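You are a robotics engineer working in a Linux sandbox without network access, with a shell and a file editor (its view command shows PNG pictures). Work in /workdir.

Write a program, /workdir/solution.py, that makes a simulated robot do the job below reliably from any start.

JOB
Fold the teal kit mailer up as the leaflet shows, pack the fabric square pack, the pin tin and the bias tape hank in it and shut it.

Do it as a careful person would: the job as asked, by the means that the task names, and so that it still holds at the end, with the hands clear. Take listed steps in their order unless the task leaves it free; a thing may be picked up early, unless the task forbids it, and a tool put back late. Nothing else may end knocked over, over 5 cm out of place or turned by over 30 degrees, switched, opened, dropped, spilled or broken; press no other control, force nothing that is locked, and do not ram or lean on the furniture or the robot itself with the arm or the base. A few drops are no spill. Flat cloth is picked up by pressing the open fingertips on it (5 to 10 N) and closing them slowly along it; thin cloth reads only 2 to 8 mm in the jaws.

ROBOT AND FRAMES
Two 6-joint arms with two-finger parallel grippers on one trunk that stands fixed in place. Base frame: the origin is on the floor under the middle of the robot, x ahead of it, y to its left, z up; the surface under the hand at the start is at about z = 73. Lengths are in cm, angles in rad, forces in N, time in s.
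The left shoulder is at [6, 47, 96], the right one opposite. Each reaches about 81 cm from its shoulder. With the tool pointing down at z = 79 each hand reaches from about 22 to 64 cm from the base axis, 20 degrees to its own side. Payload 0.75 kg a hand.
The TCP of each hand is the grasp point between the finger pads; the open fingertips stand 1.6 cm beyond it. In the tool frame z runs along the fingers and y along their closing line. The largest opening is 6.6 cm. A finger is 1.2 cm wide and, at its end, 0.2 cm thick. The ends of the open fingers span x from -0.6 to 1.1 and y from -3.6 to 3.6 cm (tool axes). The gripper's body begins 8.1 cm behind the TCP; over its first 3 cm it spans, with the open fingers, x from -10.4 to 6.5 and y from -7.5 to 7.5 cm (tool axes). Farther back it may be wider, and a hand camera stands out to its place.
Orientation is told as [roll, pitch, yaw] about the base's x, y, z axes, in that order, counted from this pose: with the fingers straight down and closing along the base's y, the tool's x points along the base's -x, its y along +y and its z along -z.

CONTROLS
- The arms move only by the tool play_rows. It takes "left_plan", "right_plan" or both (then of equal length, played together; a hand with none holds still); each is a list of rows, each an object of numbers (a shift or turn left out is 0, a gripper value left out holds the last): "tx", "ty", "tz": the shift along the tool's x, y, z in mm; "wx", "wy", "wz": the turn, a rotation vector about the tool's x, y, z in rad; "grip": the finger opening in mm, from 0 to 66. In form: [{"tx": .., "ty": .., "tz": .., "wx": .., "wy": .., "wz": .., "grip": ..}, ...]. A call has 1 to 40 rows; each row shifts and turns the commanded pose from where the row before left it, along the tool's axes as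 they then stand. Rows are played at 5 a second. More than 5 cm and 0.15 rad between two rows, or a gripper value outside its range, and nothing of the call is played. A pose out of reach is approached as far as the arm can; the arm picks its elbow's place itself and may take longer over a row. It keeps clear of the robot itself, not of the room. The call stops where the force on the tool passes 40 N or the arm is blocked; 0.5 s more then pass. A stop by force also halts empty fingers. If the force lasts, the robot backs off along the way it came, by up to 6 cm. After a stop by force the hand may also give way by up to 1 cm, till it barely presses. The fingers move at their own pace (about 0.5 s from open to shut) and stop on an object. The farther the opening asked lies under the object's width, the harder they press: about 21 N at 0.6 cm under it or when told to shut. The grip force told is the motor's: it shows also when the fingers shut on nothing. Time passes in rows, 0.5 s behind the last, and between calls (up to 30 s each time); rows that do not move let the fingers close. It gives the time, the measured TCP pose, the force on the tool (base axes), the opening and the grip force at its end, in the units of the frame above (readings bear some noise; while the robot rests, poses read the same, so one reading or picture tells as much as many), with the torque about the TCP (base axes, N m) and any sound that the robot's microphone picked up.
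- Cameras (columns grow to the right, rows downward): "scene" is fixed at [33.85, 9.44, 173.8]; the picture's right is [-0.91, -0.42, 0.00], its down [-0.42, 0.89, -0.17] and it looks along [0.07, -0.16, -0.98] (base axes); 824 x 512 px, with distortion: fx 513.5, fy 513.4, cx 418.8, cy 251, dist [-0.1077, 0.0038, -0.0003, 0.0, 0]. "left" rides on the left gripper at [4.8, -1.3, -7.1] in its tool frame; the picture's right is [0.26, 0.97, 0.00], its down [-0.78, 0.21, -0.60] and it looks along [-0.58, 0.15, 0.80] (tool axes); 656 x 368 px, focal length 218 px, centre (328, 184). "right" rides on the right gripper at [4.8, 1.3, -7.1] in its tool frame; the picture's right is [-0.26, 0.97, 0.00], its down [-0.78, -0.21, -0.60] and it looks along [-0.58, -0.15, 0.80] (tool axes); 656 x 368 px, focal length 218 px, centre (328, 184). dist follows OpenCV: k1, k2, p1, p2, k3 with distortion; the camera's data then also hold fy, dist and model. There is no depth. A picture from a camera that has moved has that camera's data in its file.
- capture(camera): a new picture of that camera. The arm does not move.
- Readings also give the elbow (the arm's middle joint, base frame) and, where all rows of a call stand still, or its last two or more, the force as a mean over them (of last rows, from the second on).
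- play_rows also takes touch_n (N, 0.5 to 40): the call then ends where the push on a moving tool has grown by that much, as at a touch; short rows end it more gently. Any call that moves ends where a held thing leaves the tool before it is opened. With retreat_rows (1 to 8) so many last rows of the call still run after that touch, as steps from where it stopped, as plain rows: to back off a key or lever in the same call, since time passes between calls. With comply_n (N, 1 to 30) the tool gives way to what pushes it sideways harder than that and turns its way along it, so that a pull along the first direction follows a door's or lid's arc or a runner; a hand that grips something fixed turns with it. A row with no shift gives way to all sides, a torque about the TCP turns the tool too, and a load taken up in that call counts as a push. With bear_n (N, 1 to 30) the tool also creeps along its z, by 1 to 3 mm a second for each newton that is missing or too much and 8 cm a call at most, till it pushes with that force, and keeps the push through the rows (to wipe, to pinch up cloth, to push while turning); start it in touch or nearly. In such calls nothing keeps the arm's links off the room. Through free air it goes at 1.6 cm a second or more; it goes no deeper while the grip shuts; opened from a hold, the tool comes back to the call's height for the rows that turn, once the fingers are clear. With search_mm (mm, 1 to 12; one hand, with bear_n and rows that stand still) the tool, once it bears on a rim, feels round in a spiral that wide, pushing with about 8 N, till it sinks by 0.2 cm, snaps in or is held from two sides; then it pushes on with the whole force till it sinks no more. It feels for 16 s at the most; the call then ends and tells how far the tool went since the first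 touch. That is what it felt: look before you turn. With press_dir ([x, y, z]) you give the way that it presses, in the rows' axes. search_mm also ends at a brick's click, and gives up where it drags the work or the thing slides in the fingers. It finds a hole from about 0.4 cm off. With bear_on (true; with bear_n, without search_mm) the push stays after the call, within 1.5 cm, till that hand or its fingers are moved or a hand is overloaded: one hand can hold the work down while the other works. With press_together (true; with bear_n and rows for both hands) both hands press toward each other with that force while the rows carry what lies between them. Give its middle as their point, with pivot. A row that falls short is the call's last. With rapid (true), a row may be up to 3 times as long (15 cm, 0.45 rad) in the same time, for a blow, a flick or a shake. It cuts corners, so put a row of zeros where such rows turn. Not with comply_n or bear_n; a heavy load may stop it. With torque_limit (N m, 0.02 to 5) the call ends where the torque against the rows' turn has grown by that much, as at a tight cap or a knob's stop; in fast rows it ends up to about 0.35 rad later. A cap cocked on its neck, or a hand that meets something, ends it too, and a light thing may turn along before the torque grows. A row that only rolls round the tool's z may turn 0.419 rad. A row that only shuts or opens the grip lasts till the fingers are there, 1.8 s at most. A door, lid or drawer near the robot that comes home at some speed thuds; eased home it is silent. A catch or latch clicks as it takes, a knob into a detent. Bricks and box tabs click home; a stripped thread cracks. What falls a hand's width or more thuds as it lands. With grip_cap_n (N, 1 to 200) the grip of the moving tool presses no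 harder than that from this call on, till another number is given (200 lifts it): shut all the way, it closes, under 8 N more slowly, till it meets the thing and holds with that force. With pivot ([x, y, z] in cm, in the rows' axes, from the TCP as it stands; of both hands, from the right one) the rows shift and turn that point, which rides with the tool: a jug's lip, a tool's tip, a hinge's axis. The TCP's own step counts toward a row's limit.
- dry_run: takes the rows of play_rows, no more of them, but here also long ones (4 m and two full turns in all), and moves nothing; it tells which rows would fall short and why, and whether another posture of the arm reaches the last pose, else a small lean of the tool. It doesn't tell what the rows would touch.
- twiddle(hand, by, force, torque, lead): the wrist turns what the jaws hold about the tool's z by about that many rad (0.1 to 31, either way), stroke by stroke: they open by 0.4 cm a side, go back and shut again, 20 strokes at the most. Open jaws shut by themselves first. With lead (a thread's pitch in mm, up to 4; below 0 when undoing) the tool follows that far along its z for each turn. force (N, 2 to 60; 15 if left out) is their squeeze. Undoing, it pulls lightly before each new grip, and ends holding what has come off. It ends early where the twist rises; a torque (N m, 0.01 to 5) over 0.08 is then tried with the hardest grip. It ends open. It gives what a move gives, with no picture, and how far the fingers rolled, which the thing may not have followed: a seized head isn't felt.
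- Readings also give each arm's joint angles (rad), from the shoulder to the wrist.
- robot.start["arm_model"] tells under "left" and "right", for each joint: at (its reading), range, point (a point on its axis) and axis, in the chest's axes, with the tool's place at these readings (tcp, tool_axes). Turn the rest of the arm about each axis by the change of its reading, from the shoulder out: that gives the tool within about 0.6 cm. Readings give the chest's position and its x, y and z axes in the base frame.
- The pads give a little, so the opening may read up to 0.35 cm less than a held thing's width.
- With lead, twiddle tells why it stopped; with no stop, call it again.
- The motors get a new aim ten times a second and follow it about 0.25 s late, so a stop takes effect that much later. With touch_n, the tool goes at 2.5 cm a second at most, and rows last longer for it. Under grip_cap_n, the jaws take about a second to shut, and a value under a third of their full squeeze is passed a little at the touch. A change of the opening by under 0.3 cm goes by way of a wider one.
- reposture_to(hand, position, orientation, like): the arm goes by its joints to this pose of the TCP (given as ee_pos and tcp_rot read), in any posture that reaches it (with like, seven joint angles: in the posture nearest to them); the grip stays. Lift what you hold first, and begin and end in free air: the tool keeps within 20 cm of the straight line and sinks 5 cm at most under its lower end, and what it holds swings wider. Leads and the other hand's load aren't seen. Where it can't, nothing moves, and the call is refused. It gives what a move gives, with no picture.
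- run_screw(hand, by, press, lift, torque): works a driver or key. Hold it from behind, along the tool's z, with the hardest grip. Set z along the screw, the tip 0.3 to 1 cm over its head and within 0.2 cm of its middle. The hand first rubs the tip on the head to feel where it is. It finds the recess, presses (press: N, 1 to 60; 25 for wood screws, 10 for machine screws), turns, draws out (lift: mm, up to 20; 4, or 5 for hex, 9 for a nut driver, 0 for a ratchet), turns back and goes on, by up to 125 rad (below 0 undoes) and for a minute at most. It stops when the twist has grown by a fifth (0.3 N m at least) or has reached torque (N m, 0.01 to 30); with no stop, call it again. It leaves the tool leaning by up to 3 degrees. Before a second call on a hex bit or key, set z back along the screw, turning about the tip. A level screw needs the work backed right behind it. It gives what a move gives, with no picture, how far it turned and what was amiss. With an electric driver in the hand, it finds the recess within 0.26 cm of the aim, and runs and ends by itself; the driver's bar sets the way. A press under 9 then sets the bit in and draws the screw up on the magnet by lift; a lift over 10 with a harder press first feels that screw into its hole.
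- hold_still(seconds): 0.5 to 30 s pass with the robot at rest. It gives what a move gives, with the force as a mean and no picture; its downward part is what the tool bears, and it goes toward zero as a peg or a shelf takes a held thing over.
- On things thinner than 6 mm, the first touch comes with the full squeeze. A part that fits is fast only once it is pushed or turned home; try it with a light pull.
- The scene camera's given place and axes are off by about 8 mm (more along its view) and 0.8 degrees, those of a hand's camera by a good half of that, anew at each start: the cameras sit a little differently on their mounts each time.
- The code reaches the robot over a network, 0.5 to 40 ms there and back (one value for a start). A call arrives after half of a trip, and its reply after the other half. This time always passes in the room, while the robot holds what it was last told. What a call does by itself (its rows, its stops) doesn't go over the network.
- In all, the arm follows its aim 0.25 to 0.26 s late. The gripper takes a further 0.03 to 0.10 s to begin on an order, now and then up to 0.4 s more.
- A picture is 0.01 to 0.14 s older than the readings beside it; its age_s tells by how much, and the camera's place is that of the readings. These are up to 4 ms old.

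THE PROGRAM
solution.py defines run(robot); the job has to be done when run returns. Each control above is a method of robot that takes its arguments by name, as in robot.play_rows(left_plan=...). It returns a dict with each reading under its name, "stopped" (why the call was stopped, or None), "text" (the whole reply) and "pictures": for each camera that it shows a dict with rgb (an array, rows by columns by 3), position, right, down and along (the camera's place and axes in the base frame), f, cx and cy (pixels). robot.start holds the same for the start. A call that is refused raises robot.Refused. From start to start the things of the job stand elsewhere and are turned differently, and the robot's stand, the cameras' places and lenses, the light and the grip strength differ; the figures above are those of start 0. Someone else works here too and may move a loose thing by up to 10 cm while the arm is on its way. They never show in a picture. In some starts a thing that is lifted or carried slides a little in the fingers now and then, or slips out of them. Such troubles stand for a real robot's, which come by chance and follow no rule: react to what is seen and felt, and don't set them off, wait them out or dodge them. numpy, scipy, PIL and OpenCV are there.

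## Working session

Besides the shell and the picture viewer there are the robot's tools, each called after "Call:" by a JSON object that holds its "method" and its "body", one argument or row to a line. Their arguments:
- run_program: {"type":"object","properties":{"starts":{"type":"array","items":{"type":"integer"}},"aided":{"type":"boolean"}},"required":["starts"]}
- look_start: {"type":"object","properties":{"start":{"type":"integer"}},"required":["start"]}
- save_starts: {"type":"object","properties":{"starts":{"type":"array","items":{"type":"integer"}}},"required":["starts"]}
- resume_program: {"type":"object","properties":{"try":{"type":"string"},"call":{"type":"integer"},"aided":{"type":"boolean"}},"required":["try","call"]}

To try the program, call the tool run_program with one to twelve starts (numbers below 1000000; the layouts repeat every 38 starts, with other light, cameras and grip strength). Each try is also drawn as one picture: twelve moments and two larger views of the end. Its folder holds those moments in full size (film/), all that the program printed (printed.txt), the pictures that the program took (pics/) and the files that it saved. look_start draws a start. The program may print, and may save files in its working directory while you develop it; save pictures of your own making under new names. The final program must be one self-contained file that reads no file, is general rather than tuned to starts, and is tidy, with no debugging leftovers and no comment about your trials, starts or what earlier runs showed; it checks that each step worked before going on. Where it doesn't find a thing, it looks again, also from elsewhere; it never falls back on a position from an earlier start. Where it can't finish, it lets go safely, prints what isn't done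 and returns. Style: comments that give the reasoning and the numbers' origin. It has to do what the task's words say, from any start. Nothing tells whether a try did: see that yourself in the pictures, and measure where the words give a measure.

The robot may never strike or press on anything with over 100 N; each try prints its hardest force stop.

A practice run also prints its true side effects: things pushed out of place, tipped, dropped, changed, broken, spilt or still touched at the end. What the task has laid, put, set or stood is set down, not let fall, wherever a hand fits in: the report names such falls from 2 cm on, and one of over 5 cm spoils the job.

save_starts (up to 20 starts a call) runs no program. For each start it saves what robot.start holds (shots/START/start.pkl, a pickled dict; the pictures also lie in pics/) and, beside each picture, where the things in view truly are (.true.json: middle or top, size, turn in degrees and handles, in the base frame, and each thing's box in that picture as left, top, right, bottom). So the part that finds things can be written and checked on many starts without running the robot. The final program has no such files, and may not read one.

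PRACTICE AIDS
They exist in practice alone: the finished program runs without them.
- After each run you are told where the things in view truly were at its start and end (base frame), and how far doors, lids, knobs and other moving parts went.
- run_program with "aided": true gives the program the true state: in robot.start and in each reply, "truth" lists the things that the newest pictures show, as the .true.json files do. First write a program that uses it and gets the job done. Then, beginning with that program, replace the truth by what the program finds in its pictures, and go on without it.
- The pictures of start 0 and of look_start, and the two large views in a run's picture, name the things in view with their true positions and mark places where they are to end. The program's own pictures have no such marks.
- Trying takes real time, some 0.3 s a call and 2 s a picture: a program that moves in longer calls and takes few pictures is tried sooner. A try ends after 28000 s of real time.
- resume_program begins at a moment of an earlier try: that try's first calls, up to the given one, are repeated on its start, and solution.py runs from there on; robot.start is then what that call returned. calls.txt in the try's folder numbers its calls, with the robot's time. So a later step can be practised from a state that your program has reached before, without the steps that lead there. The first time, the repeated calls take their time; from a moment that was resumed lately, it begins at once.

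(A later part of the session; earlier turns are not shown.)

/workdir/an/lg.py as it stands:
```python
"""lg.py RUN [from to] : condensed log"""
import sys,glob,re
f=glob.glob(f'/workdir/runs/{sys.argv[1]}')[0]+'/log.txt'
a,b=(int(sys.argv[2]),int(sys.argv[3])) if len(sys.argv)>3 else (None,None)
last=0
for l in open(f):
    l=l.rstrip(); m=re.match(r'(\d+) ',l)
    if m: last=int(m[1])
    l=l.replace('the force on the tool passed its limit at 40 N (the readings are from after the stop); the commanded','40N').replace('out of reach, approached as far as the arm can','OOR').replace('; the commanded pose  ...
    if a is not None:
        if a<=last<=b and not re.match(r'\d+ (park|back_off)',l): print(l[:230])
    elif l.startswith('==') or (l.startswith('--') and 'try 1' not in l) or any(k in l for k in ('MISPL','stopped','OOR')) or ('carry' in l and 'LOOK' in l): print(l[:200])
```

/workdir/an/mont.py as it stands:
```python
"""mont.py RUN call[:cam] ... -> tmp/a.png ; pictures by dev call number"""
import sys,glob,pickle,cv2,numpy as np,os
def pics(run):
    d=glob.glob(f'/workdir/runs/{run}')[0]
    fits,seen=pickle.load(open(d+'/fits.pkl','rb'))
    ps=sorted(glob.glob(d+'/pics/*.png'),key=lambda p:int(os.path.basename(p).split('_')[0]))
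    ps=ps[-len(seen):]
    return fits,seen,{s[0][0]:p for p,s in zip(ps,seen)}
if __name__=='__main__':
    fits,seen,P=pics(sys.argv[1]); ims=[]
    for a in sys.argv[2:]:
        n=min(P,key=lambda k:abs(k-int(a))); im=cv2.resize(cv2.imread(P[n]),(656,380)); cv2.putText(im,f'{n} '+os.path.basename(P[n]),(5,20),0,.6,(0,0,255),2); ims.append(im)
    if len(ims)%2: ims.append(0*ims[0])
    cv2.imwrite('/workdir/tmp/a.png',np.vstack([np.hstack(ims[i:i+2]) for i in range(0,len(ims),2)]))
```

```bash
cd /workdir; python an/lg.py 083_start47 425 500 | cut -c1-200; python an/lg.py 083_start104 | tail -5
```

```text
425 pack:1685 r 6.6,30.9,6.8 e 0.0,0.0,0.0 F -1,-1,1 g3.68 stopped in row 6 (right hand): 40N pose is  |48.4,-6.5,-11.0,3.6,22.0| FSP<49.9,-0.9,75.4,172.0,22.0> PT<49.7,-5.1,77.0,172.0,22.0> BTH<52.1,
427 let_go:1145 l -26.8,60.9,28.6 e 0.0,0.1,0.0 F -0,1,-5 g6.61
429 let_go:1145 r 4.9,28.2,11.5 e -0.0,0.0,-0.4 F 10,18,-3 g3.99 |49.7,-6.1,0.0,0.1,0.0| FSP<50.0,-0.2,74.1,-179.0,0.0> PT<50.5,-4.7,74.1,-179.0,0.0> BTH<52.0,7.9,74.7,-111.0,8.0>
433 find_mailer:1836 LOOK s(0.62,0.02) ok 50.1,-5.8,0.1 err 0.4,0.3,0.1
-- try 2 call 434
436 pinch_wall:1099 r -5.8,-3.8,9.0 e -0.1,-0.0,-0.1 F 1,1,3 g3.97
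437 pinch_wall:1100 LOOK r(0.96,0.01) ok 49.9,-5.8,0.2 err 0.2,0.3,0.2 LT:80/95 LI:100/85
438 pinch_wall:1102 r -5.6,-3.0,3.4 e 0.0,-0.0,-0.2 F 0,1,8 g0.21
439 carry:1158 r -20.8,-0.6,3.4 e 0.4,-0.3,-0.2 F 1,1,-2 g0.21 |35.4,-7.8,-39.0,0.1,0.0| FSP<39.3,-3.4,74.2,142.0,0.0> PT<36.8,-7.3,74.1,142.0,0.0>
441 carry:1161 LOOK s(0.43,0.04) r(0.97,0.00) ok 35.7,-7.7,-38.6 err 0.3,0.1,0.4 LT:80/94 LI:100/86
442 arrange:1199 r -5.8,-3.1,3.4 e 0.5,0.0,-0.2 F -1,7,-3 g0.21
443 let_go:1145 r -6.3,-4.0,9.5 e -0.0,-0.1,-0.0 F -0,2,-5 g3.98
445 pick:1626 l 1.5,24.8,6.3 e 0.0,-0.0,-0.1 F -7,-0,2 g5.70
447 pick:1633 l 2.9,23.3,2.9 e 0.1,0.1,0.1 F -18,-1,4 g5.70
448 pick:1634 l 3.1,22.6,0.7 e 0.1,-0.0,0.0 F -20,-0,3 g5.70
449 pick:1635 l 3.2,22.7,0.7 e 0.2,0.0,0.0 F -3,-0,2 g3.68
450 pack:1671 l 3.1,22.6,6.7 e 0.1,-0.1,0.1 F 4,0,-5 g3.68 BTH<52.1,7.7,80.8,-112.0,9.0>
452 pack:1676 l 0.0,-5.5,10.0 e 0.0,-0.0,-0.1 F -13,6,1 g3.68 BTH<31.9,-12.1,84.0,-40.0,14.0>
453 pack:1678 LOOK l(0.96,0.24) ok 35.8,-7.7,-37.7 err 0.4,0.1,1.3 LT:80/94 LI:100/85
455 pack:1680 l 0.6,-5.4,2.9 e -0.2,0.1,-0.4 F 0,0,3 g3.68 BTH<32.6,-12.3,77.0,-39.0,13.0>
456 pack:1681 l 0.7,-4.8,0.9 e -0.1,-0.0,-0.2 F -2,-1,7 g3.68 BTH<33.1,-11.9,75.0,-39.0,13.0>
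457 pack:1690 l 0.2,-3.7,10.4 e 0.2,-0.1,0.3 F 1,-1,-5 g4.48 |35.2,-7.9,-38.0,0.0,0.0| BTH<33.1,-12.1,74.1,-40.0,0.0>
== shut the lid call 458 t 1177.0
-- try 1 call 458
461 pinch_wall:1099 r -5.6,-3.8,9.1 e 0.0,-0.0,0.1 F -1,2,4 g3.96
462 pinch_wall:1100 LOOK r(0.96,0.04) ok 35.4,-7.8,-37.2 err 0.2,0.1,0.8 LT:80/94 LI:100/86
463 pinch_wall:1102 r -5.8,-3.0,3.6 e -0.1,0.0,0.0 F -1,1,10 g0.18
464 carry:1158 r 0.3,-5.3,3.6 e -0.2,-0.1,-0.0 F -0,3,-2 g0.18 |38.4,-10.9,-15.0,0.1,0.0| FSP<40.2,-5.3,74.1,166.0,0.0> PT<39.5,-9.9,74.1,166.0,0.0> BTH<38.1,-15.6,74.1,-16.0,0.0>
466 carry:1161 LOOK s(0.47,0.03) r(0.97,0.03) ok 38.8,-10.7,-14.1 err 0.4,0.2,-0.1 LT:80/94 LI:100/86
467 arrange:1199 r -5.9,-3.0,3.5 e -0.3,-0.0,-0.0 F 2,3,-2 g0.18
468 let_go:1145 r -5.7,-3.9,9.6 e -0.0,-0.0,0.1 F -0,-1,-7 g4.01
470 turn_wings_in:1748 l 6.8,13.8,19.1 e 0.1,0.1,-0.1 F -18,10,-4 g4.02
471 turn_wings_in:1749 LOOK l(0.70,0.05) ok 38.7,-10.6,-14.0 err 0.3,0.3,-0.0 LT:80/94 LI:100/86
472 turn_wings_in:1748 r 7.0,-13.9,19.2 e 0.1,-0.2,0.1 F 2,1,5 g3.97
473 turn_wings_in:1749 LOOK r(0.52,0.04) ok 38.5,-10.6,-13.5 err 0.1,0.3,0.5 LT:80/94
474 turn_wings_in:1751 l 5.9,11.9,13.3 e 0.0,0.3,-0.2 F -16,9,-2 g0.15 RW=4
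474 turn_wings_in:1751 r 5.7,-11.6,13.4 e 0.1,0.1,-0.1 F -5,-4,0 g0.15
475 turn_wings_in:1755 l 2.2,8.3,13.2 e -0.1,0.2,-0.4 F -12,12,-0 g0.37 |38.3,-10.7,-14.0,0.1,0.0| RW=95 LW=95
475 turn_wings_in:1755 r 2.3,-8.1,13.3 e 0.1,0.0,-0.2 F -3,-5,2 g0.35
476 turn_wings_in:1758 l 1.1,8.1,12.6 e -0.1,-0.0,-0.3 F 12,-12,-2 g0.37 FSP<39.9,-5.2,74.2,166.0,0.0> L=8
476 turn_wings_in:1758 r 1.3,-8.1,12.8 e 0.1,0.0,-0.2 F 6,8,0 g0.38
477 turn_wings_in:1758 l 0.1,8.1,11.8 e -0.1,0.0,-0.3 F 9,-11,-5 g0.37 L=16
477 turn_wings_in:1758 r 0.3,-8.0,12.0 e 0.1,0.1,-0.2 F 1,3,6 g0.38
478 turn_wings_in:1758 l -0.8,8.2,10.7 e -0.2,0.1,-0.5 F 5,-9,-1 g0.38 L=26
478 turn_wings_in:1758 r -0.4,-8.0,11.0 e 0.2,0.1,-0.2 F 1,4,3 g0.37
479 turn_wings_in:1758 l -1.5,8.1,9.7 e -0.2,0.0,-0.4 F 1,-2,5 g0.33 |38.5,-10.7,-14.0,0.2,1.0| L=35
479 turn_wings_in:1758 r -1.1,-8.0,10.0 e 0.2,0.1,-0.1 F 1,4,4 g0.37
480 turn_wings_in:1758 l -2.0,8.3,8.6 e -0.2,0.1,-0.4 F 2,-2,3 g0.33 PT<39.2,-9.6,74.2,167.0,1.0> LW=93 L=44
480 turn_wings_in:1758 r -1.6,-8.1,9.0 e 0.2,0.1,-0.0 F 0,-4,6 g0.32
482 turn_wings_in:1760 l -0.2,9.1,11.7 e 0.1,-0.2,0.2 F 1,-2,-4 g2.17 |37.4,-11.1,-21.0,0.0,0.0| FSP<39.3,-5.8,74.1,158.0,0.0> PT<37.4,-11.0,74.1,155.0,0.0> BTH<36.4,-15.8,74.1,-23.0,0.0> RW=82 LW=80 
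482 turn_wings_in:1760 r -0.1,-9.2,11.4 e 0.2,0.1,-0.1 F -2,-1,-6 g2.23
483 turn_wings_in:1761 l -3.5,10.4,15.0 e 0.1,0.2,-0.1 F 7,-8,-5 g2.17
483 turn_wings_in:1761 r -3.5,-10.1,14.8 e 0.2,0.1,-0.3 F 3,7,-5 g2.23
486 turn_wings_in:1762 LOOK s(0.34,0.04) l(0.96,0.00) r(0.95,0.00) ok 37.6,-10.8,-20.2 err 0.3,0.3,0.8 LT:80/94 LI:100/86 RW:78/82 [L=23] [LW=82] [RW=78]
-- try 2 call 486
488 press_on:1091 l -2.3,11.0,9.1 e 0.0,-0.0,0.0 F -9,4,4 g4.60
489 press_on:1092 LOOK l(0.95,0.00) ok 37.7,-10.8,-19.7 err 0.4,0.3,1.3 LT:80/94 LI:100/86 RW:78/82
490 press_on:1093 l -2.3,9.5,7.8 e 0.0,0.0,0.0 F -10,4,3 g4.60
491 press_on:1094 l -2.2,9.1,6.7 e 0.1,0.4,-0.5 F 1,0,19 g4.55 |37.3,-11.3,-21.0,0.1,0.0| PT<37.3,-11.3,74.1,155.0,0.0>
492 bend_tuck:1770 r -0.6,-10.4,20.0 e -0.1,-0.0,0.1 F -4,-3,5 g3.01 H 2,2,18 BTH<36.3,-16.1,74.1,-23.0,0.0> RW=80
493 bend_tuck:1772 LOOK r(0.86,0.00) ok 37.7,-10.9,-19.4 err 0.4,0.5,1.6 LT:80/94 LI:100/86 [T=0]
494 bend_tuck:1774 r 0.4,-8.5,20.3 e 0.1,-0.1,0.0 F -4,-3,2 g3.01 H 1,0,18
495 bend_tuck:1775 r 0.4,-6.2,20.1 e 0.1,0.2,-0.2 F -3,-4,3 g0.15 H 1,1,17 LW=61 L=19
496 bend_tuck:1779 r -3.1,-6.5,18.2 e 0.0,0.0,0.0 F -1,-1,3 g0.28 stopped in row 17 (right hand): 40N pose is |36.7,-11.6,-24.0,0.1,0.0| FSP<39.0,-6.4,74.2,155.0,0.0> PT<36.7,-11.5,74.1,152.0,0.0> BTH
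498 let_go:1145 r -2.9,-12.4,16.6 e -0.1,-0.0,-0.3 F 4,4,3 g3.97 T=18
500 let_go:1145 l -2.4,14.1,9.9 e -0.2,0.0,-0.2 F 10,-4,-6 g4.56
== pack the bias tape hank call 434 t 1106.2
== shut the lid call 450 t 1147.6
-- try 2 call 467
-- try 3 call 483
494 tuck_in:1800 r -5.2,-1.2,7.1 e 0.2,-0.2,-0.3 F -2,-2,5 g5.54 H 2,-0,15 stopped in row 1 (right hand): the held thing left the tool |36.3,-3.8,-1.0,0.0,0.0| T=111 L=67
```

```bash
cd /workdir; for r in 083_start104 083_start64; do n=$(grep '== shut' runs/$r/log.txt | awk '{print $6}'); echo $r; python an/lg.py $r $n 999 | cut -c1-170; done
```

```text
083_start104
451 turn_wings_in:1748 l 7.0,13.6,19.3 e -0.1,-0.0,0.1 F 2,-1,4 g3.99
452 turn_wings_in:1749 LOOK l(0.69,0.05) ok 36.1,-3.2,-1.1 err -0.2,-0.0,-0.1
453 turn_wings_in:1748 r 7.1,-13.8,19.2 e 0.1,-0.1,0.0 F 1,0,5 g4.01
454 turn_wings_in:1749 LOOK r(0.57,0.04) ok 36.1,-3.2,-0.6 err -0.2,-0.0,0.4
455 turn_wings_in:1751 l 5.7,11.5,13.3 e -0.0,-0.1,-0.2 F -9,8,1 g0.21 FSP<37.3,1.8,74.2,0.0,0.0>
455 turn_wings_in:1751 r 5.6,-11.6,13.5 e -0.0,-0.0,-0.0 F -9,-4,2 g0.19
456 turn_wings_in:1755 l 2.1,8.2,13.1 e -0.0,0.1,-0.4 F -6,10,-2 g0.38 |36.1,-3.1,-1.0,0.1,0.0| LW=95 RW=94
456 turn_wings_in:1755 r 2.1,-8.1,13.3 e -0.1,-0.0,-0.2 F -5,-8,0 g0.39
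457 turn_wings_in:1758 l 1.1,8.2,12.6 e 0.0,0.1,-0.2 F 7,-12,-5 g0.37 PT<37.0,-2.9,74.1,-4.0,0.0> L=8
457 turn_wings_in:1758 r 1.1,-8.1,12.8 e -0.1,-0.0,-0.1 F 7,8,-0 g0.40
458 turn_wings_in:1758 l 0.3,8.1,11.9 e 0.1,-0.0,-0.2 F 2,-1,2 g0.43 |36.3,-3.2,0.0,0.1,1.0| L=16
458 turn_wings_in:1758 r 0.3,-8.2,12.1 e 0.1,-0.0,0.0 F 1,1,5 g0.40
459 turn_wings_in:1758 l -0.5,8.1,11.1 e 0.1,0.0,-0.1 F 2,-3,4 g0.43 L=25
459 turn_wings_in:1758 r -0.5,-8.1,11.2 e 0.1,-0.0,0.0 F 1,-1,5 g0.40
460 turn_wings_in:1758 l -1.2,8.0,10.1 e 0.1,-0.1,0.0 F 0,-3,3 g0.43 L=34
460 turn_wings_in:1758 r -1.2,-8.0,10.2 e 0.1,0.1,0.0 F 0,3,4 g0.40
461 turn_wings_in:1758 l -1.5,8.3,9.0 e 0.2,0.1,-0.0 F 1,-3,4 g0.40 LW=93 L=43
461 turn_wings_in:1758 r -1.7,-8.2,9.1 e 0.0,0.1,0.1 F 0,3,5 g0.37
463 turn_wings_in:1760 l -0.1,9.0,11.5 e 0.1,-0.3,0.0 F -2,1,-6 g2.25 LW=84 RW=84 L=25
463 turn_wings_in:1760 r -0.3,-9.2,11.5 e -0.0,0.1,0.0 F -1,-0,-6 g2.22
464 turn_wings_in:1761 l -3.3,10.2,14.9 e 0.3,-0.0,-0.2 F 5,-10,-4 g2.25
464 turn_wings_in:1761 r -3.5,-10.3,15.0 e 0.1,-0.1,-0.1 F 3,8,-5 g2.22
467 turn_wings_in:1762 LOOK s(0.32,0.01) l(0.96,0.02) r(0.95,0.01) ok 36.2,-3.2,-1.1 err -0.1,-0.0,-0.1 L:20/25 LW:88/84 [L=20] [LW=88] [RW=83]
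-- try 2 call 467
469 press_on:1091 l -2.1,10.9,9.1 e 0.2,-0.1,-0.0 F -5,5,4 g4.66
470 press_on:1092 LOOK l(0.95,0.00) ok 36.2,-3.3,-0.6 err -0.1,-0.1,0.4 L:22/25 LW:87/84
471 press_on:1093 l -2.3,9.4,7.8 e 0.0,-0.1,-0.0 F -5,6,4 g4.66
472 press_on:1094 l -2.2,8.9,7.0 e 0.1,0.1,-0.2 F -1,4,19 g4.66 |36.3,-3.6,-1.0,0.0,0.0| FSP<37.3,1.5,74.1,0.0,0.0> PT<37.2,-3.3,74.1,-4.0,0.0> BTH<36.7,-8.8,74.1,-4.0,0.
473 bend_tuck:1770 r -1.1,-10.2,20.1 e -0.2,0.2,0.3 F -6,-2,5 g3.00 H -2,3,19
474 bend_tuck:1772 LOOK r(0.89,0.01) ok 36.3,-3.3,-0.7 err -0.0,0.3,0.3 LW:87/83 [T=3]
475 bend_tuck:1774 r -0.8,-8.3,19.8 e 0.0,0.1,-0.0 F -5,-4,4 g3.00 H -2,3,21 L=23
476 bend_tuck:1775 r -0.7,-6.5,19.9 e 0.1,-0.1,0.0 F -7,-7,5 g0.22 H -1,3,20 T=2
477 bend_tuck:1779 r -7.5,-6.5,13.5 e 0.1,-0.1,-0.0 F 2,-2,6 g0.18 H 2,2,18 LW=89 RW=88 L=59
479 bend_tuck:1781 r -6.8,-6.5,12.8 e -0.4,-0.1,-0.3 F -4,-2,1 g0.25 H 1,3,19 T=47 L=51
480 bend_tuck:1782 r -5.4,-6.6,10.5 e -0.4,-0.2,-0.4 F 4,0,-2 g0.24 H -0,2,18 T=89
482 bend_tuck:1784 r -6.7,-17.5,12.9 e -0.1,-0.1,-0.0 F 6,1,-8 g4.50 H 1,2,17 LT=80 L=46 T=51
483 bend_tuck:1786 LOOK r(0.73,0.00) ok 36.3,-3.4,-0.5 err -0.1,0.3,0.5 [L=44] [T=54]
-- try 3 call 483
484 tuck_in:1796 r -7.8,-1.6,16.3 e 0.0,-0.2,-0.0 F -3,-10,0 g5.40 H -1,2,16 RI=99
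485 tuck_in:1797 LOOK r(0.74,0.00) ok 36.5,-3.7,-0.4 err 0.1,0.0,0.6
486 tuck_in:1800 r -6.9,-1.1,13.4 e 0.0,-0.1,-0.2 F -1,1,4 g5.39 H 1,2,17 T=57
487 tuck_in:1800 r -6.7,-1.0,12.3 e -0.1,-0.0,-0.4 F -1,1,6 g5.39 H 1,3,15 T=68
488 tuck_in:1800 r -6.4,-1.0,11.2 e -0.2,-0.0,-0.5 F -1,-0,6 g5.40 H 1,2,16 T=81 L=48
489 tuck_in:1800 r -5.8,-1.0,10.3 e -0.4,-0.0,-0.5 F -9,-11,2 g5.44 H 1,2,16 T=92
490 tuck_in:1800 r -4.9,-0.9,10.0 e -0.3,0.1,-0.3 F -9,-10,2 g5.49 H 1,2,16 T=106
491 tuck_in:1800 r -5.0,-1.0,8.2 e -0.0,-0.0,-0.7 F 1,5,5 g5.38 H 0,3,17 T=110 L=58
492 tuck_in:1800 r -5.1,-1.0,7.7 e 0.1,-0.0,-0.5 F 1,2,4 g5.45 H -1,1,16 T=109 L=63
494 tuck_in:1800 r -5.2,-1.2,7.1 e 0.2,-0.2,-0.3 F -2,-2,5 g5.54 H 2,-0,15 stopped in row 1 (right hand): the held thing left the tool |36.3,-3.8,-1.0,0.0,0.0| T=111 L=67
495 tuck_in:1800 r -5.2,-1.2,6.6 e 0.3,-0.2,-0.0 F 1,-1,7 g5.56 H 2,1,16 T=109 L=72
496 tuck_in:1807 r 0.2,-1.3,8.3 e 0.3,-0.3,0.0 F -5,-9,6 g6.16 H 2,2,16 T=102 F=88
497 tuck_in:1807 r 0.2,-1.2,8.3 e 0.4,-0.2,0.2 F -4,-9,6 g6.16 H 2,0,16
498 tuck_in:1807 r 0.0,-1.2,7.7 e 0.4,-0.2,0.1 F -6,-9,6 g6.15 H 2,1,15 L=79 T=98
499 tuck_in:1807 r 0.0,-1.2,7.0 e 0.5,-0.2,0.0 F -5,-7,5 g6.16 H 2,1,15 L=86 T=93
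500 tuck_in:1807 r 0.0,-1.2,6.6 e 0.5,-0.1,0.2 F 3,2,15 g6.10 H 2,1,17 L=91 T=88
501 tuck_in:1807 r 0.0,-1.2,6.5 e 0.4,-0.2,0.1 F 4,4,21 g6.10 H 1,1,16
503 tuck_in:1810 r -6.8,-12.0,15.9 e 0.2,0.0,-0.1 F 5,6,-1 g6.12 H 0,2,16
506 tuck_in:1811 LOOK s(0.48,0.00) r(0.77,0.00) l(0.97,0.01) ok 36.3,-3.8,-1.5 err 0.1,-0.0,-0.5 L:85/91 T:92/88 [L=85] [T=92]
507 let_go:1145 l -2.8,13.8,10.7 e -0.2,-0.0,-0.3 F 5,-6,-7 g4.63
083_start64
453 pinch_wall:1099 r -5.5,-3.7,9.1 e 0.2,0.1,0.1 F -1,1,3 g3.99
454 pinch_wall:1100 LOOK r(0.95,0.03) ok 33.3,-20.0,-53.6 err -0.1,-0.4,-0.6
455 pinch_wall:1102 r -5.8,-2.9,3.7 e -0.2,0.1,0.1 F -3,5,11 g0.17 |33.8,-20.0,-52.0,0.0,0.0| FSP<38.8,-17.5,74.1,127.0,0.0> PT<35.0,-20.1,74.1,-52.0,0.0> BTH<31.2,-23.2,
456 carry:1158 r -7.6,5.7,3.7 e -0.1,0.1,0.1 F -1,1,10 g0.17 |40.1,-9.4,-15.0,0.1,0.0| FSP<42.6,-4.4,74.2,165.0,0.0> PT<41.2,-8.8,74.1,-15.0,0.0> BTH<40.0,-13.6,74.1,-18.
458 carry:1161 LOOK s(0.44,0.03) r(0.95,0.04) ok 39.9,-9.5,-15.8 err -0.2,-0.1,-0.8
459 arrange:1199 r -6.0,-2.8,3.7 e -0.0,0.2,0.1 F -0,1,9 g0.17
460 carry:1158 r -5.9,-3.0,3.7 e -0.0,0.1,0.2 F 0,-3,1 g0.17 |40.0,-9.3,-13.0,0.1,0.0| FSP<42.3,-4.2,74.2,167.0,0.0> PT<41.0,-8.7,74.1,-12.0,0.0> RI=99
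462 carry:1161 LOOK s(0.44,0.03) r(0.95,0.04) ok 39.8,-9.4,-13.4 err -0.2,-0.1,-0.4 F:93/89
463 arrange:1199 r -5.9,-2.8,3.7 e -0.0,0.1,0.2 F -1,-4,1 g0.17 BTH<40.1,-13.5,74.1,-15.0,0.0>
464 let_go:1145 r -5.8,-3.6,9.7 e 0.1,0.2,0.2 F -0,-1,-6 g3.98
466 turn_wings_in:1748 l 6.8,13.3,19.1 e -0.2,-0.3,0.0 F -20,9,-3 g3.96
467 turn_wings_in:1749 LOOK l(0.66,0.06) ok 39.9,-9.2,-12.8 err -0.1,0.0,-0.8
468 turn_wings_in:1748 r 7.3,-13.8,19.2 e 0.1,-0.1,0.1 F 1,-0,4 g3.99
469 turn_wings_in:1749 LOOK r(0.49,0.05) ok 39.6,-9.2,-13.1 err -0.4,-0.0,-1.1
470 turn_wings_in:1751 l 5.8,11.7,13.3 e -0.1,0.1,-0.2 F -20,10,-1 g0.20 |39.8,-9.1,-12.0,0.1,1.0|
470 turn_wings_in:1751 r 5.6,-11.4,13.4 e -0.1,0.2,-0.1 F -7,-6,-0 g0.17
471 turn_wings_in:1755 l 2.2,8.3,13.3 e -0.1,0.2,-0.2 F -10,8,1 g0.34 |39.6,-9.2,-11.0,0.0,0.0| FSP<41.8,-4.0,74.1,168.0,0.0> PT<40.6,-8.5,74.1,-11.0,0.0> RW=96 LW=94
471 turn_wings_in:1755 r 2.3,-8.0,13.3 e 0.0,0.1,-0.2 F -3,-6,1 g0.36
472 turn_wings_in:1758 l 1.1,8.0,12.8 e -0.1,-0.1,-0.1 F 12,-11,-1 g0.33 BTH<39.7,-13.5,74.1,-14.0,0.0> L=9
472 turn_wings_in:1758 r 1.1,-8.2,12.7 e -0.1,-0.1,-0.2 F 4,11,-2 g0.37
473 turn_wings_in:1758 l 0.1,7.9,12.1 e -0.1,-0.2,-0.0 F 9,-8,-3 g0.34 |39.8,-9.3,-12.0,0.1,1.0| L=17
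473 turn_wings_in:1758 r 0.2,-8.2,12.0 e 0.0,-0.1,-0.1 F 1,3,5 g0.34
474 turn_wings_in:1758 l -0.7,7.9,11.1 e -0.1,-0.2,-0.1 F 6,-6,2 g0.37 |40.0,-9.4,-12.0,0.2,1.0| FSP<42.1,-4.2,74.3,168.0,1.0> BTH<40.1,-13.5,74.3,-15.0,1.0> L=27
474 turn_wings_in:1758 r -0.7,-8.0,11.1 e -0.1,0.1,-0.1 F 1,3,3 g0.37
475 turn_wings_in:1758 l -1.5,7.9,10.1 e -0.2,-0.2,-0.1 F 1,-3,6 g0.36 |40.1,-9.2,-11.0,0.3,2.0| PT<41.0,-8.5,74.3,-11.0,2.0> L=36
475 turn_wings_in:1758 r -1.3,-8.0,10.0 e -0.0,0.1,-0.1 F 0,3,3 g0.35
476 turn_wings_in:1758 l -1.9,8.0,8.9 e -0.2,-0.3,-0.1 F 1,-4,4 g0.33 RW=94 LW=92 L=45
476 turn_wings_in:1758 r -1.8,-8.1,8.9 e -0.0,0.1,-0.1 F 1,4,3 g0.32
478 turn_wings_in:1760 l -0.3,9.2,11.7 e 0.0,-0.1,0.2 F 0,-2,-6 g2.22 |39.0,-9.5,-18.0,0.0,0.0| FSP<41.7,-4.6,74.1,162.0,0.0> PT<39.5,-9.1,74.1,-22.0,0.0> BTH<38.8,-13.6,
478 turn_wings_in:1760 r -0.3,-9.1,11.6 e 0.0,0.2,0.1 F -1,1,-6 g2.22
479 turn_wings_in:1761 l -3.6,10.2,15.0 e 0.0,0.0,-0.1 F 7,-8,-5 g2.22
479 turn_wings_in:1761 r -3.7,-10.1,15.0 e -0.1,0.1,-0.1 F 3,7,-5 g2.22
482 turn_wings_in:1762 LOOK s(0.42,0.01) l(0.95,0.00) r(0.95,0.00) ok 38.6,-9.5,-18.3 err -0.4,0.0,-0.3 [L=26] [LW=86] [RW=83]
-- try 2 call 482
484 press_on:1091 l -2.4,10.9,8.9 e -0.1,-0.2,-0.2 F -10,4,4 g4.62
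485 press_on:1092 LOOK l(0.95,0.00) ok 38.6,-9.6,-17.9 err -0.4,-0.1,0.1
486 press_on:1093 l -2.4,9.3,7.7 e -0.1,-0.2,-0.1 F -9,2,3 g4.62
487 press_on:1094 l -2.2,9.1,6.7 e 0.1,0.4,-0.4 F 4,1,18 g4.62
488 bend_tuck:1770 r -1.5,-10.4,19.6 e -0.2,0.0,0.0 F -4,-4,5 g3.02 H 5,1,19
489 bend_tuck:1772 LOOK r(0.79,0.00) ok 38.6,-9.6,-17.5 err -0.4,0.0,0.5 [T=0]
490 bend_tuck:1774 r -0.6,-8.5,19.8 e 0.1,-0.1,-0.0 F -3,-4,3 g3.02 H 5,0,18
491 bend_tuck:1775 r -0.6,-6.3,19.9 e 0.1,0.1,0.1 F -4,-3,1 g0.18 H 3,0,17 LW=83 L=23
492 bend_tuck:1779 r -7.0,-6.3,14.3 e 0.2,0.1,0.4 F 3,3,5 g0.18 H 3,1,18 LW=88 T=3 RW=88 L=56
494 bend_tuck:1781 r -6.2,-6.3,13.3 e -0.1,0.1,-0.1 F 1,2,-1 g0.20 H 1,0,18 T=51 L=47
495 bend_tuck:1782 r -5.0,-6.3,10.9 e -0.2,0.1,-0.2 F 3,6,-6 g0.23 H 1,-0,18 T=92
497 bend_tuck:1784 r -6.6,-17.2,13.2 e -0.1,0.2,0.0 F 3,2,3 g4.49 H -2,1,17 |38.9,-9.7,-17.0,0.0,0.0| L=42 T=53
498 bend_tuck:1786 LOOK r(0.73,0.00) ok 39.0,-9.5,-18.2 err 0.1,0.2,-1.2 [L=42] [T=54]
-- try 3 call 498
499 tuck_in:1796 r -7.3,-1.5,16.8 e 0.1,-0.1,-0.1 F -1,-9,-0 g5.39 H -2,0,16
500 tuck_in:1797 LOOK r(0.71,0.00) ok 38.5,-9.8,-17.8 err -0.4,-0.1,-0.8
501 tuck_in:1800 r -6.3,-1.0,14.4 e 0.0,0.0,0.1 F -1,1,4 g5.39 H -1,1,17
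502 tuck_in:1800 r -6.1,-1.0,13.4 e 0.0,0.0,-0.0 F -1,2,5 g5.39 H -1,1,16 T=65
503 tuck_in:1800 r -5.7,-0.9,12.3 e 0.0,0.1,-0.0 F -0,1,5 g5.37 H -1,1,16 T=79
504 tuck_in:1800 r -5.3,-1.0,11.3 e -0.3,0.0,-0.2 F -6,-10,2 g5.44 H -1,2,16 BTH<38.8,-13.9,74.1,-18.0,0.0> T=90 L=44
505 tuck_in:1800 r -4.4,-0.9,10.9 e -0.2,0.1,-0.1 F -6,-9,3 g5.44 H -1,0,16 |39.1,-9.7,-17.0,0.0,0.0| T=103
506 tuck_in:1800 r -4.7,-0.9,8.9 e 0.1,0.1,-0.1 F -0,2,7 g5.43 H -1,2,16 T=108 L=52
507 tuck_in:1800 r -5.0,-0.9,8.3 e 0.0,0.2,-0.0 F -0,2,8 g5.43 H -1,1,16 T=106 L=58
508 tuck_in:1800 r -5.1,-0.9,7.7 e 0.2,0.1,0.1 F -1,2,10 g5.45 H -1,1,15 L=63
510 tuck_in:1800 r -5.3,-0.9,6.8 e 0.1,0.1,-0.0 F 0,4,7 g5.41 H 2,2,17 stopped in row 1 (right hand): the held thing left the tool T=102 L=72
511 tuck_in:1807 r 0.1,-1.0,8.3 e 0.1,-0.0,-0.1 F -2,-7,5 g6.24 H -1,2,18 T=100 F=86
512 tuck_in:1807 r 0.0,-1.0,8.1 e 0.1,-0.0,-0.0 F -4,-7,5 g6.21 H -1,2,17 L=74
513 tuck_in:1807 r -0.1,-1.0,7.7 e 0.2,0.0,-0.0 F -3,-8,6 g6.22 H -1,0,17 L=79 T=97
514 tuck_in:1807 r -0.1,-1.0,7.1 e 0.2,0.0,-0.0 F -2,-8,5 g6.19 H -1,2,17 L=86 T=93
515 tuck_in:1807 r -0.1,-1.0,6.5 e 0.2,0.0,0.0 F 2,6,13 g6.20 H 0,2,16 L=91 T=88
516 tuck_in:1807 r -0.2,-1.0,6.5 e 0.1,-0.0,0.0 F 3,9,17 g6.17 H -1,2,17
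518 tuck_in:1810 r -7.1,-12.1,15.9 e -0.1,-0.1,-0.1 F 3,7,-1 g6.20 H 2,2,16 PT<39.5,-9.4,74.1,-22.0,0.0>
521 tuck_in:1811 LOOK s(0.49,0.00) r(0.65,0.00) l(0.96,0.00) ok 38.7,-9.8,-17.8 err -0.3,0.0,-0.8 [L=94] [T=88]
522 let_go:1145 l -2.5,13.6,10.8 e -0.0,0.1,-0.2 F 10,-3,-5 g4.64 |38.9,-10.0,-17.0,0.0,0.0|
```

```bash
cd /workdir; python an/lg.py 083_start73 448 600 | sed -E 's/(FSP|PT|BTH)<[^>]*>? ?//g' | cut -c1-160 | head -120
```

```text
448 turn_wings_in:1762 LOOK s(0.30,0.02) l(0.97,0.00) r(0.94,0.00) ok 38.9,-1.5,-11.5 err 0.3,0.3,-0.5 [L=21] [LW=81] [RW=81]
-- try 2 call 448
450 press_on:1091 l -2.2,10.9,9.4 e 0.1,-0.1,0.3 F -7,3,5 g4.65
451 press_on:1092 LOOK l(0.95,0.01) ok 38.8,-1.7,-11.0 err 0.2,0.1,0.0
452 press_on:1093 l -2.2,9.4,8.0 e 0.1,-0.1,0.2 F -7,4,3 g4.64 |38.6,-2.0,-11.0,0.0,0.0|
453 press_on:1094 l -2.3,9.0,6.8 e 0.0,0.2,-0.4 F 0,1,18 g4.60 |38.6,-2.2,-11.0,0.1,0.0| 
454 bend_tuck:1770 r 0.2,-10.2,20.1 e 0.3,0.2,0.0 F -4,-5,4 g2.99 H -1,0,18 LI=99
455 bend_tuck:1772 LOOK r(0.75,0.01) ok 38.8,-1.8,-10.0 err 0.2,0.4,1.0 T:20/0 [T=20]
456 bend_tuck:1774 r -0.3,-8.4,19.6 e 0.1,-0.0,-0.2 F -4,-4,4 g2.99 H 1,1,17
457 bend_tuck:1775 r -0.7,-6.3,19.7 e -0.2,0.1,-0.1 F -6,-6,4 g0.24 H 0,3,18 T=15
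458 bend_tuck:1779 r -7.5,-6.4,13.1 e 0.1,0.0,0.3 F 1,2,5 g0.19 H 3,0,16 |38.4,-2.4,-11.0,0.1,0.0| LT=87 LW=88 LI=93 T=22 RW=88 RT=95 L=56 RI=85
460 bend_tuck:1781 r -6.4,-6.3,13.2 e -0.3,0.1,-0.2 F 1,1,-3 g0.22 H 2,1,15 T=50 L=48
461 bend_tuck:1782 r -5.2,-6.5,10.8 e -0.5,-0.1,-0.4 F 4,4,-5 g0.25 H 2,2,14 |38.7,-2.4,-10.0,0.1,0.0| T=86 L=50
463 bend_tuck:1784 r -6.5,-17.3,13.3 e -0.2,0.1,0.1 F 2,4,-7 g4.50 H 1,0,3 |39.2,-2.4,-10.0,0.0,0.0| L=43 T=49
464 bend_tuck:1786 LOOK r(0.72,0.00) ok 39.7,-1.9,-10.5 err 0.5,0.5,-0.5 L:46/43 T:54/49 LT:80/87 LI:100/93 RT:80/94 [L=46] [T=54]
-- try 3 call 464
465 tuck_in:1796 r -7.8,-1.4,16.2 e -0.0,0.0,0.1 F -2,-12,-1 g5.39 H 0,1,2
466 tuck_in:1797 LOOK r(0.74,0.00) ok 39.1,-2.3,-10.2 err -0.1,0.1,-0.2 LT:80/87 LI:100/93 RI:100/85
467 tuck_in:1800 r -6.6,-1.0,14.2 e -0.2,0.1,-0.0 F -1,1,4 g5.39 H 0,0,1 T=52
468 tuck_in:1800 r -6.5,-1.0,12.9 e -0.4,0.0,-0.3 F -1,-1,3 g5.38 H 0,0,3 T=66
469 tuck_in:1800 r -5.8,-1.2,11.7 e -0.1,-0.2,-0.4 F -0,2,6 g5.42 H -0,0,3 |40.1,-2.7,-9.0,0.0,0.0| T=69 L=48
470 tuck_in:1800 r -4.9,-1.1,11.1 e 0.1,-0.1,-0.1 F -4,-11,2 g5.42 H -1,0,3 |41.1,-2.8,-9.0,0.0,0.0| T=71 L=51
471 tuck_in:1800 r -4.1,-1.0,10.7 e 0.1,-0.0,0.0 F -5,-10,1 g5.42 H -0,1,2 |42.1,-2.9,-9.0,0.0,0.0| L=53
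472 tuck_in:1800 r -4.4,-1.2,8.9 e 0.2,-0.2,-0.4 F 1,2,5 g5.41 H -1,1,3 T=64 L=64
473 tuck_in:1800 r -4.6,-1.3,8.2 e 0.2,-0.3,-0.4 F 0,2,6 g5.40 H -1,1,3 T=59 L=68
474 tuck_in:1800 r -4.8,-1.2,7.7 e 0.2,-0.2,-0.2 F 1,2,6 g5.42 H -0,1,2 T=54 L=72
475 tuck_in:1800 r -5.1,-1.2,6.9 e 0.2,-0.2,-0.2 F 0,2,6 g5.39 H 0,1,3 T=49 L=77
476 tuck_in:1807 r 0.3,-1.4,8.1 e 0.1,-0.4,-0.4 F -4,-12,4 g6.22 H -0,1,2 L=80
477 tuck_in:1807 r 0.1,-1.3,7.9 e 0.0,-0.3,-0.4 F -5,-12,4 g6.20 H -0,1,1
478 tuck_in:1807 r 0.2,-1.3,7.5 e 0.2,-0.3,-0.4 F -6,-12,4 g6.19 H -1,0,1 L=84
479 tuck_in:1807 r 0.2,-1.2,7.3 e 0.3,-0.2,0.0 F -6,-14,9 g6.16 H -1,1,1 T=41 L=86
480 tuck_in:1807 r 0.2,-1.1,7.2 e 0.3,-0.1,0.5 F -0,-3,18 g6.12 H -1,1,3 |42.2,-2.7,-8.0,0.0,0.0| T=32
481 tuck_in:1807 r 0.2,-1.2,7.0 e 0.3,-0.2,0.4 F 3,5,21 g6.16 H -0,2,1 T=27
483 tuck_in:1810 r -7.1,-12.1,15.8 e -0.1,-0.1,-0.2 F 4,8,-2 g6.21 H -0,0,2 |41.8,-3.0,-9.0,0.0,0.0| F=90 T=37 L=68
486 tuck_in:1811 LOOK s(0.55,0.03) r(0.76,0.03) l(0.97,0.08) ok 41.5,-2.7,-9.2 err -0.3,0.3,-0.2 L:71/68 LT:80/87 LI:100/93 RT:80/94 RI:100/86 [L=71] [T=36]
-- try 4 call 486
488 bend_tuck:1770 r -8.6,-10.2,8.8 e -0.3,0.2,-0.2 F -4,-3,5 g2.99 H 0,1,1
489 bend_tuck:1772 LOOK r(0.76,0.00) ok 42.4,-2.3,-9.4 err 0.6,0.7,-0.4 LT:80/87 LI:100/93 RT:80/94 [T=36]
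490 bend_tuck:1774 r -8.2,-8.4,9.3 e 0.0,-0.0,-0.1 F -4,-4,6 g2.99 H 0,0,3
491 bend_tuck:1775 r -8.0,-6.2,9.4 e 0.2,0.2,0.0 F -2,-5,3 g0.20 H -0,1,0
492 bend_tuck:1779 r -7.2,-6.3,12.4 e 0.2,0.1,0.2 F 0,1,-8 g0.19 H -0,1,1 L=55
494 bend_tuck:1781 r -5.7,-6.4,13.7 e 0.1,-0.0,0.0 F 1,2,-8 g0.17 H 0,1,1 |42.4,-3.4,-9.0,0.5,1.0| T=50 L=49
495 bend_tuck:1782 r -4.4,-6.6,11.3 e 0.0,-0.2,-0.1 F 3,3,-8 g0.17 H -1,1,-0 |47.3,-4.4,-9.0,2.3,22.0| T=68
497 bend_tuck:1784 r -6.1,-17.4,13.6 e -0.1,-0.0,0.1 F 4,3,-8 g4.48 H 1,0,1 |43.2,-3.5,-8.0,0.0,0.0| T=47
498 bend_tuck:1786 LOOK r(0.68,0.00) ok 43.6,-3.0,-9.0 err 0.4,0.5,-1.0 T:54/47 LT:80/87 LI:100/93 RT:80/94 [L=48] [T=54]
-- try 5 call 498
499 tuck_in:1796 r -8.0,-1.8,15.5 e 0.1,-0.4,-0.1 F -4,-11,-0 g5.39 H -0,-0,0 
500 tuck_in:1797 LOOK r(0.75,0.00) ok 43.4,-3.5,-8.6 err 0.2,-0.0,-0.6 LT:80/87 LI:100/93 RT:80/94
501 tuck_in:1800 r -7.2,-1.0,13.3 e 0.0,0.0,0.0 F -1,1,4 g5.39 H -1,-0,-0 T=50
502 tuck_in:1800 r -6.8,-0.8,11.8 e 0.1,0.2,-0.2 F 1,1,4 g5.39 H -0,1,0 |43.8,-3.5,-8.0,0.0,0.0| T=55 L=53
503 tuck_in:1800 r -6.4,-0.9,10.7 e -0.0,0.1,-0.3 F 1,3,5 g5.39 H -1,0,1 |44.5,-3.5,-7.0,0.0,0.0| L=58
504 tuck_in:1800 r -5.1,-1.3,10.2 e 0.5,-0.3,-0.0 F -6,-10,3 g5.39 H 0,1,0 |45.9,-3.8,-4.0,0.0,0.0| L=60
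505 tuck_in:1800 r -4.3,-1.2,9.9 e 0.4,-0.2,0.1 F -6,-12,1 g5.39 H -0,0,1 |46.7,-3.7,-4.0,0.0,0.0|
506 tuck_in:1800 r -4.5,-1.4,8.5 e 0.4,-0.4,-0.4 F 2,1,5 g5.42 H -1,-1,1 L=68
507 tuck_in:1800 r -4.7,-1.4,7.9 e 0.4,-0.4,-0.4 F 2,1,4 g5.43 H -0,-0,-0 T=50 L=72
508 tuck_in:1800 r -4.8,-1.4,7.2 e 0.5,-0.4,-0.3 F 2,0,5 g5.42 H 0,-1,1 T=47 L=76
509 tuck_in:1800 r -4.9,-1.3,6.6 e 0.6,-0.3,-0.1 F 1,1,6 g5.41 H -0,0,1 L=80
510 tuck_in:1807 r -0.0,-1.2,8.0 e 0.1,-0.2,-0.3 F -5,-10,3 g6.20 H -0,-0,0 |46.4,-3.6,-5.0,0.0,0.0|
511 tuck_in:1807 r 0.0,-1.1,7.9 e 0.2,-0.1,-0.3 F -5,-11,2 g6.20 H -1,0,0 L=82
512 tuck_in:1807 r -0.1,-1.1,7.3 e 0.2,-0.1,-0.3 F -6,-11,3 g6.21 H 0,1,1 L=86
513 tuck_in:1807 r 0.0,-1.1,7.2 e 0.4,-0.1,0.2 F -8,-13,7 g6.17 H -0,1,-0 T=41
514 tuck_in:1807 r 0.0,-1.1,7.2 e 0.4,-0.1,0.7 F -3,-4,18 g6.11 H -0,-0,1 T=31
515 tuck_in:1807 r 0.1,-1.1,7.1 e 0.5,-0.1,0.7 F 0,1,24 g6.09 H -0,-0,1 T=28
517 tuck_in:1810 r -7.2,-11.8,16.2 e -0.2,0.2,0.2 F 5,8,-2 g6.20 H -1,-1,0 |46.2,-3.7,-5.0,0.0,0.0| T=37 L=68
520 tuck_in:1811 LOOK s(0.48,0.01) r(0.63,0.01) l(0.96,0.07) ok 44.4,-3.5,-5.2 err -1.8,0.2,-0.2 T:90/37 LT:80/87 LI:100/93 RT:80/94 [L=67] [T=90]
-- try 6 call 520
521 tuck_in:1805 r 1.1,-1.3,11.2 e 0.1,-0.2,-0.2 F -1,-1,4 g6.19 H -0,1,1 T=46
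522 tuck_in:1807 r 0.1,-1.2,7.8 e 0.3,-0.2,-0.4 F 1,0,5 g6.22 H 1,0,-0 L=81
523 tuck_in:1807 r -0.2,-0.9,7.7 e 0.1,0.1,-0.4 F -7,-10,3 g6.22 H -0,-0,-0 |46.0,-3.5,-6.0,0.0,0.0| L=83
524 tuck_in:1807 r -0.2,-0.9,7.4 e 0.1,0.1,-0.2 F -8,-11,4 g6.22 H 0,-0,0 L=85
525 tuck_in:1807 r -0.3,-0.8,7.2 e 0.2,0.2,0.2 F -8,-10,7 g6.20 H -0,0,-0 T=44 L=87
526 tuck_in:1807 r -0.1,-0.9,7.0 e 0.3,0.1,0.7 F 1,1,19 g6.09 H -1,-0,-1 T=37
527 tuck_in:1807 r -0.2,-0.9,7.1 e 0.3,0.1,0.7 F -3,-6,23 g6.09 H -0,0,0 T=34
529 tuck_in:1810 r -6.7,-11.7,16.0 e 0.3,0.3,0.0 F 7,7,-1 g6.18 H 0,0,-1 T=37 L=68
532 tuck_in:1811 LOOK s(0.56,0.00) r(0.73,0.00) l(0.95,0.00) ok 46.2,-3.3,-6.3 err 0.3,0.3,-0.3 F:88/91 T:42/37 LT:80/87 LI:100/93 RT:80/94 [L=66] [T=42]
-- try 7 call 532
534 bend_tuck:1770 r -8.5,-10.2,9.2 e -0.1,0.2,-0.0 F -5,-4,5 g2.99 H -0,-1,0
535 bend_tuck:1772 LOOK r(0.77,0.00) ok 46.3,-3.3,-6.7 err 0.4,0.3,-0.7 T:42/37 LT:80/87 LI:100/93 RT:80/94 [T=42]
536 bend_tuck:1774 r -8.4,-8.1,9.3 e 0.0,0.3,0.2 F -4,-4,5 g2.99 H -0,-0,0
537 bend_tuck:1775 r -8.2,-6.3,8.9 e 0.2,0.1,-0.1 F -6,-5,6 g0.19 H 0,0,-0 T=42
538 bend_tuck:1779 r -7.7,-6.3,11.2 e 0.1,0.1,0.1 F -0,3,-8 g0.21 H -0,-1,0 L=59
540 bend_tuck:1781 r -6.6,-6.5,13.1 e -0.2,-0.1,-0.1 F -3,0,-6 g0.20 H 1,-0,1 |46.3,-3.8,-5.0,0.3,2.0| T=50 L=49
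541 bend_tuck:1782 r -5.1,-6.6,10.9 e -0.2,-0.2,-0.1 F 6,3,-8 g0.20 H 1,0,1 |50.3,-4.3,-5.0,2.1,20.0| T=74
543 bend_tuck:1784 r -6.7,-17.5,13.1 e -0.1,-0.1,0.2 F 5,2,-8 g4.51 H 0,0,-1 |49.4,-4.0,-6.0,0.0,0.0| T=44
544 bend_tuck:1786 LOOK r(0.33,0.26) MISPLACED 46.3,-3.3,-6.7 err 0.0,0.0,0.0 L:67/49 LT:80/87 LI:100/93 RT:80/94 [L=67] [T=42]
546 let_go:1145 r -6.0,-23.4,13.1 e -0.2,0.0,-0.3 F 2,1,-8 g4.51 H 0,-0,-1
548 let_go:1145 l -10.5,14.9,8.0 e -0.3,0.0,-0.2 F 8,-4,-6 g4.64
551 find_mailer:1836 LOOK s(0.54,0.00) ok 49.8,-3.9,-6.8 err 0.4,0.1,-0.8 T:52/44 RT:80/94 [L=49] [T=52]
-- try 8 call 552
553 press_on:1091 l -2.2,11.2,9.2 e 0.1,0.1,0.1 F -11,4,3 g4.59 
554 press_on:1092 LOOK l(0.95,0.02) ok 49.7,-4.0,-6.5 err 0.3,0.0,-0.5 LT:80/87 LI:100/93 RT:80/94
555 press_on:1093 l -2.5,9.4,7.8 e -0.2,-0.1,-0.1 F -8,4,4 g4.59
556 press_on:1094 l -2.1,9.0,6.8 e 0.2,0.3,-0.4 F -1,2,21 g4.59
557 tuck_in:1796 r -8.8,-1.7,15.8 e -0.0,-0.3,0.2 F -6,-12,-1 g5.38 H -0,1,20
558 tuck_in:1797 LOOK r(0.71,0.00) ok 49.6,-4.2,-6.2 err 0.2,-0.1,-0.2 LT:80/87 LI:100/93 RT:80/94 RI:100/86
559 tuck_in:1800 r -7.4,-0.9,13.5 e 0.0,0.1,0.2 F -6,-9,1 g5.38 H -1,2,21
560 tuck_in:1800 r -7.4,-0.9,11.4 e -0.4,0.1,-0.4 F 1,3,5 g5.39 H -1,3,20 T=56 L=55
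561 tuck_in:1800 r -6.9,-0.9,10.9 e -0.4,0.1,0.1 F 5,12,-1 g5.42 H -0,1,21 T=66
562 tuck_in:1800 r -6.3,-0.6,9.9 e -0.5,0.4,-0.2 F -11,-13,2 g5.44 H -1,2,19 T=81 L=58
563 tuck_in:1800 r -5.6,-0.5,9.3 e -0.7,0.5,-0.3 F -12,-14,2 g5.50 H -1,2,20 T=96
564 tuck_in:1800 r -5.7,-0.6,8.2 e -0.7,0.4,-0.7 F -1,2,5 g5.45 H -0,2,20 L=64
565 tuck_in:1800 r -5.7,-0.6,7.5 e -0.6,0.4,-0.7 F -3,0,5 g5.50 H -0,2,20 T=93 L=70
567 tuck_in:1800 r -5.9,-0.7,6.8 e -0.6,0.3,-0.6 F -1,3,6 g5.52 H 5,-0,18 stopped in row 1 (right hand): the held thing left the tool T=86 L=75
568 tuck_in:1800 r -6.0,-0.7,6.4 e -0.5,0.3,-0.3 F -2,1,9 g5.56 H 4,1,19 T=81 L=80
569 tuck_in:1807 r -0.7,-0.9,7.6 e -0.5,0.1,-0.6 F -9,-12,4 g6.18 H 2,1,19 T=62 L=84
570 tuck_in:1807 r -0.6,-0.9,7.5 e -0.4,0.1,-0.5 F -9,-9,3 g6.17 H 1,2,20 T=52
571 tuck_in:1807 r -0.7,-0.9,7.3 e -0.3,0.1,-0.3 F -9,-12,4 g6.17 H 1,2,19 L=87
572 tuck_in:1807 r -0.6,-0.9,7.2 e -0.2,0.1,0.2 F -11,-13,9 g6.11 H 1,0,20 T=45
573 tuck_in:1807 r -0.6,-0.8,7.1 e -0.1,0.1,0.7 F 1,2,19 g6.03 H 1,2,20 T=37
574 tuck_in:1807 r -0.6,-0.9,7.0 e -0.2,0.1,0.7 F -10,-10,23 g6.07 H 2,2,20 T=34
576 tuck_in:1810 r -7.1,-11.9,15.8 e -0.1,0.1,-0.2 F 9,8,-2 g6.15 H 1,1,20 L=69 T=41
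579 tuck_in:1811 LOOK s(0.57,0.00) r(0.68,0.00) l(0.96,0.00) ok 49.9,-3.8,-5.7 err 0.4,0.3,-0.7 T:46/41 LT:80/87 LI:100/93 RT:80/94 RI:100/86 [L=66] [T=46]
581 let_go:1145 r -7.4,-14.9,21.3 e 0.1,-0.2,0.1 F 1,0,-7 g6.15 H 1,2,19
583 let_go:1145 l -2.4,13.7,10.4 e -0.2,0.1,-0.3 F 11,-5,-5 g4.61
```

```bash
cd /workdir; python an/lg.py 083_start47 404 426 | cut -c1-260; python an/mont.py 083_start47 $(ls runs/083_start47/pics | grep -E '^4(1[5-9]|2[0-5])' | cut -d_ -f1 | tr '\n' ' ') 2>&1 | tail -2
```

```text
405 pinch_wall:1099 r -5.6,-3.8,9.1 e 0.0,-0.1,0.0 F 2,2,3 g3.96
406 pinch_wall:1100 LOOK r(0.95,0.02) ok 38.3,-15.6,-15.2 err 1.2,-0.1,0.8 F:85/90 B:96/90
407 pinch_wall:1102 r -5.6,-2.9,3.6 e 0.0,0.1,0.1 F -1,0,9 g0.17 |38.0,-15.7,-15.0,0.0,0.0| FSP<39.8,-12.0,74.1,168.0,0.0> PT<38.7,-18.1,74.1,165.0,0.0> LI=99
408 carry:1158 r -4.7,-10.1,3.6 e 0.1,0.4,-0.0 F 1,1,-2 g0.17 |36.9,-22.9,-15.0,0.0,0.0| FSP<38.7,-19.1,74.1,168.0,0.0> PT<37.6,-25.2,74.1,165.0,0.0>
410 carry:1161 LOOK s(0.49,0.02) r(0.97,0.02) ok 37.6,-22.7,-14.8 err 0.7,0.2,0.2 B:94/90
411 arrange:1199 r -5.9,-3.0,3.6 e 0.1,0.4,-0.0 F 2,0,-2 g0.17
412 let_go:1145 r -6.0,-4.1,9.3 e 0.0,0.1,-0.2 F -0,-0,-6 g3.97
413 pick:1626 r 5.8,26.3,6.2 e 0.1,0.0,-0.1 F -9,-17,1 g5.65
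415 pick:1633 r 6.6,27.3,2.7 e -0.0,0.1,0.1 F -9,-17,3 g5.65
416 pick:1634 r 7.1,28.2,1.0 e -0.1,0.2,0.3 F -10,-18,6 g5.65
417 pick:1635 r 7.2,28.2,0.8 e 0.0,0.2,0.2 F -7,-14,5 g3.70 BTH<51.7,2.4,74.2,-139.0,0.0>
418 pack:1671 r 7.2,28.1,6.9 e 0.0,0.1,0.2 F 1,3,-5 g3.70 BTH<51.7,2.2,80.2,-140.0,0.0>
419 pack:1676 r 0.0,-5.6,10.0 e 0.0,-0.1,-0.1 F 2,2,4 g3.70 BTH<35.8,-28.2,83.3,162.0,12.0>
420 pack:1678 LOOK r(0.97,0.15) ok 37.9,-22.8,-15.0 err 0.9,0.0,0.0 F:85/90 B:94/90
422 pack:1680 r 0.8,-5.6,3.2 e 0.0,-0.1,-0.1 F 0,3,3 g3.70 BTH<36.7,-28.5,76.5,162.0,12.0>
423 pack:1681 r 1.5,-4.7,2.7 e 0.0,0.0,0.0 F 0,2,4 g3.68 stopped in row 7 (right hand): 40N pose is  |37.5,-22.5,-15.0,0.0,0.0| FSP<39.3,-18.7,74.1,168.0,0.0> PT<38.6,-24.6,74.1,166.0,0.0> BTH<37.6,-27.9,76.0,162.0,10.0>
424 pack:1684 r 6.6,28.3,7.3 e -0.2,0.2,0.7 F -6,-11,7 g3.68 |48.2,-7.3,-11.0,0.1,0.0| FSP<49.3,-3.6,74.2,174.0,0.0> PT<48.6,-10.3,74.1,171.0,0.0> BTH<51.5,2.4,80.6,-140.0,3.0>
425 pack:1685 r 6.6,30.9,6.8 e 0.0,0.0,0.0 F -1,-1,1 g3.68 stopped in row 6 (right hand): 40N pose is  |48.4,-6.5,-11.0,3.6,22.0| FSP<49.9,-0.9,75.4,172.0,22.0> PT<49.7,-5.1,77.0,172.0,22.0> BTH<52.1,4.9,80.1,-140.0,3.0> LT=95 LI=
```

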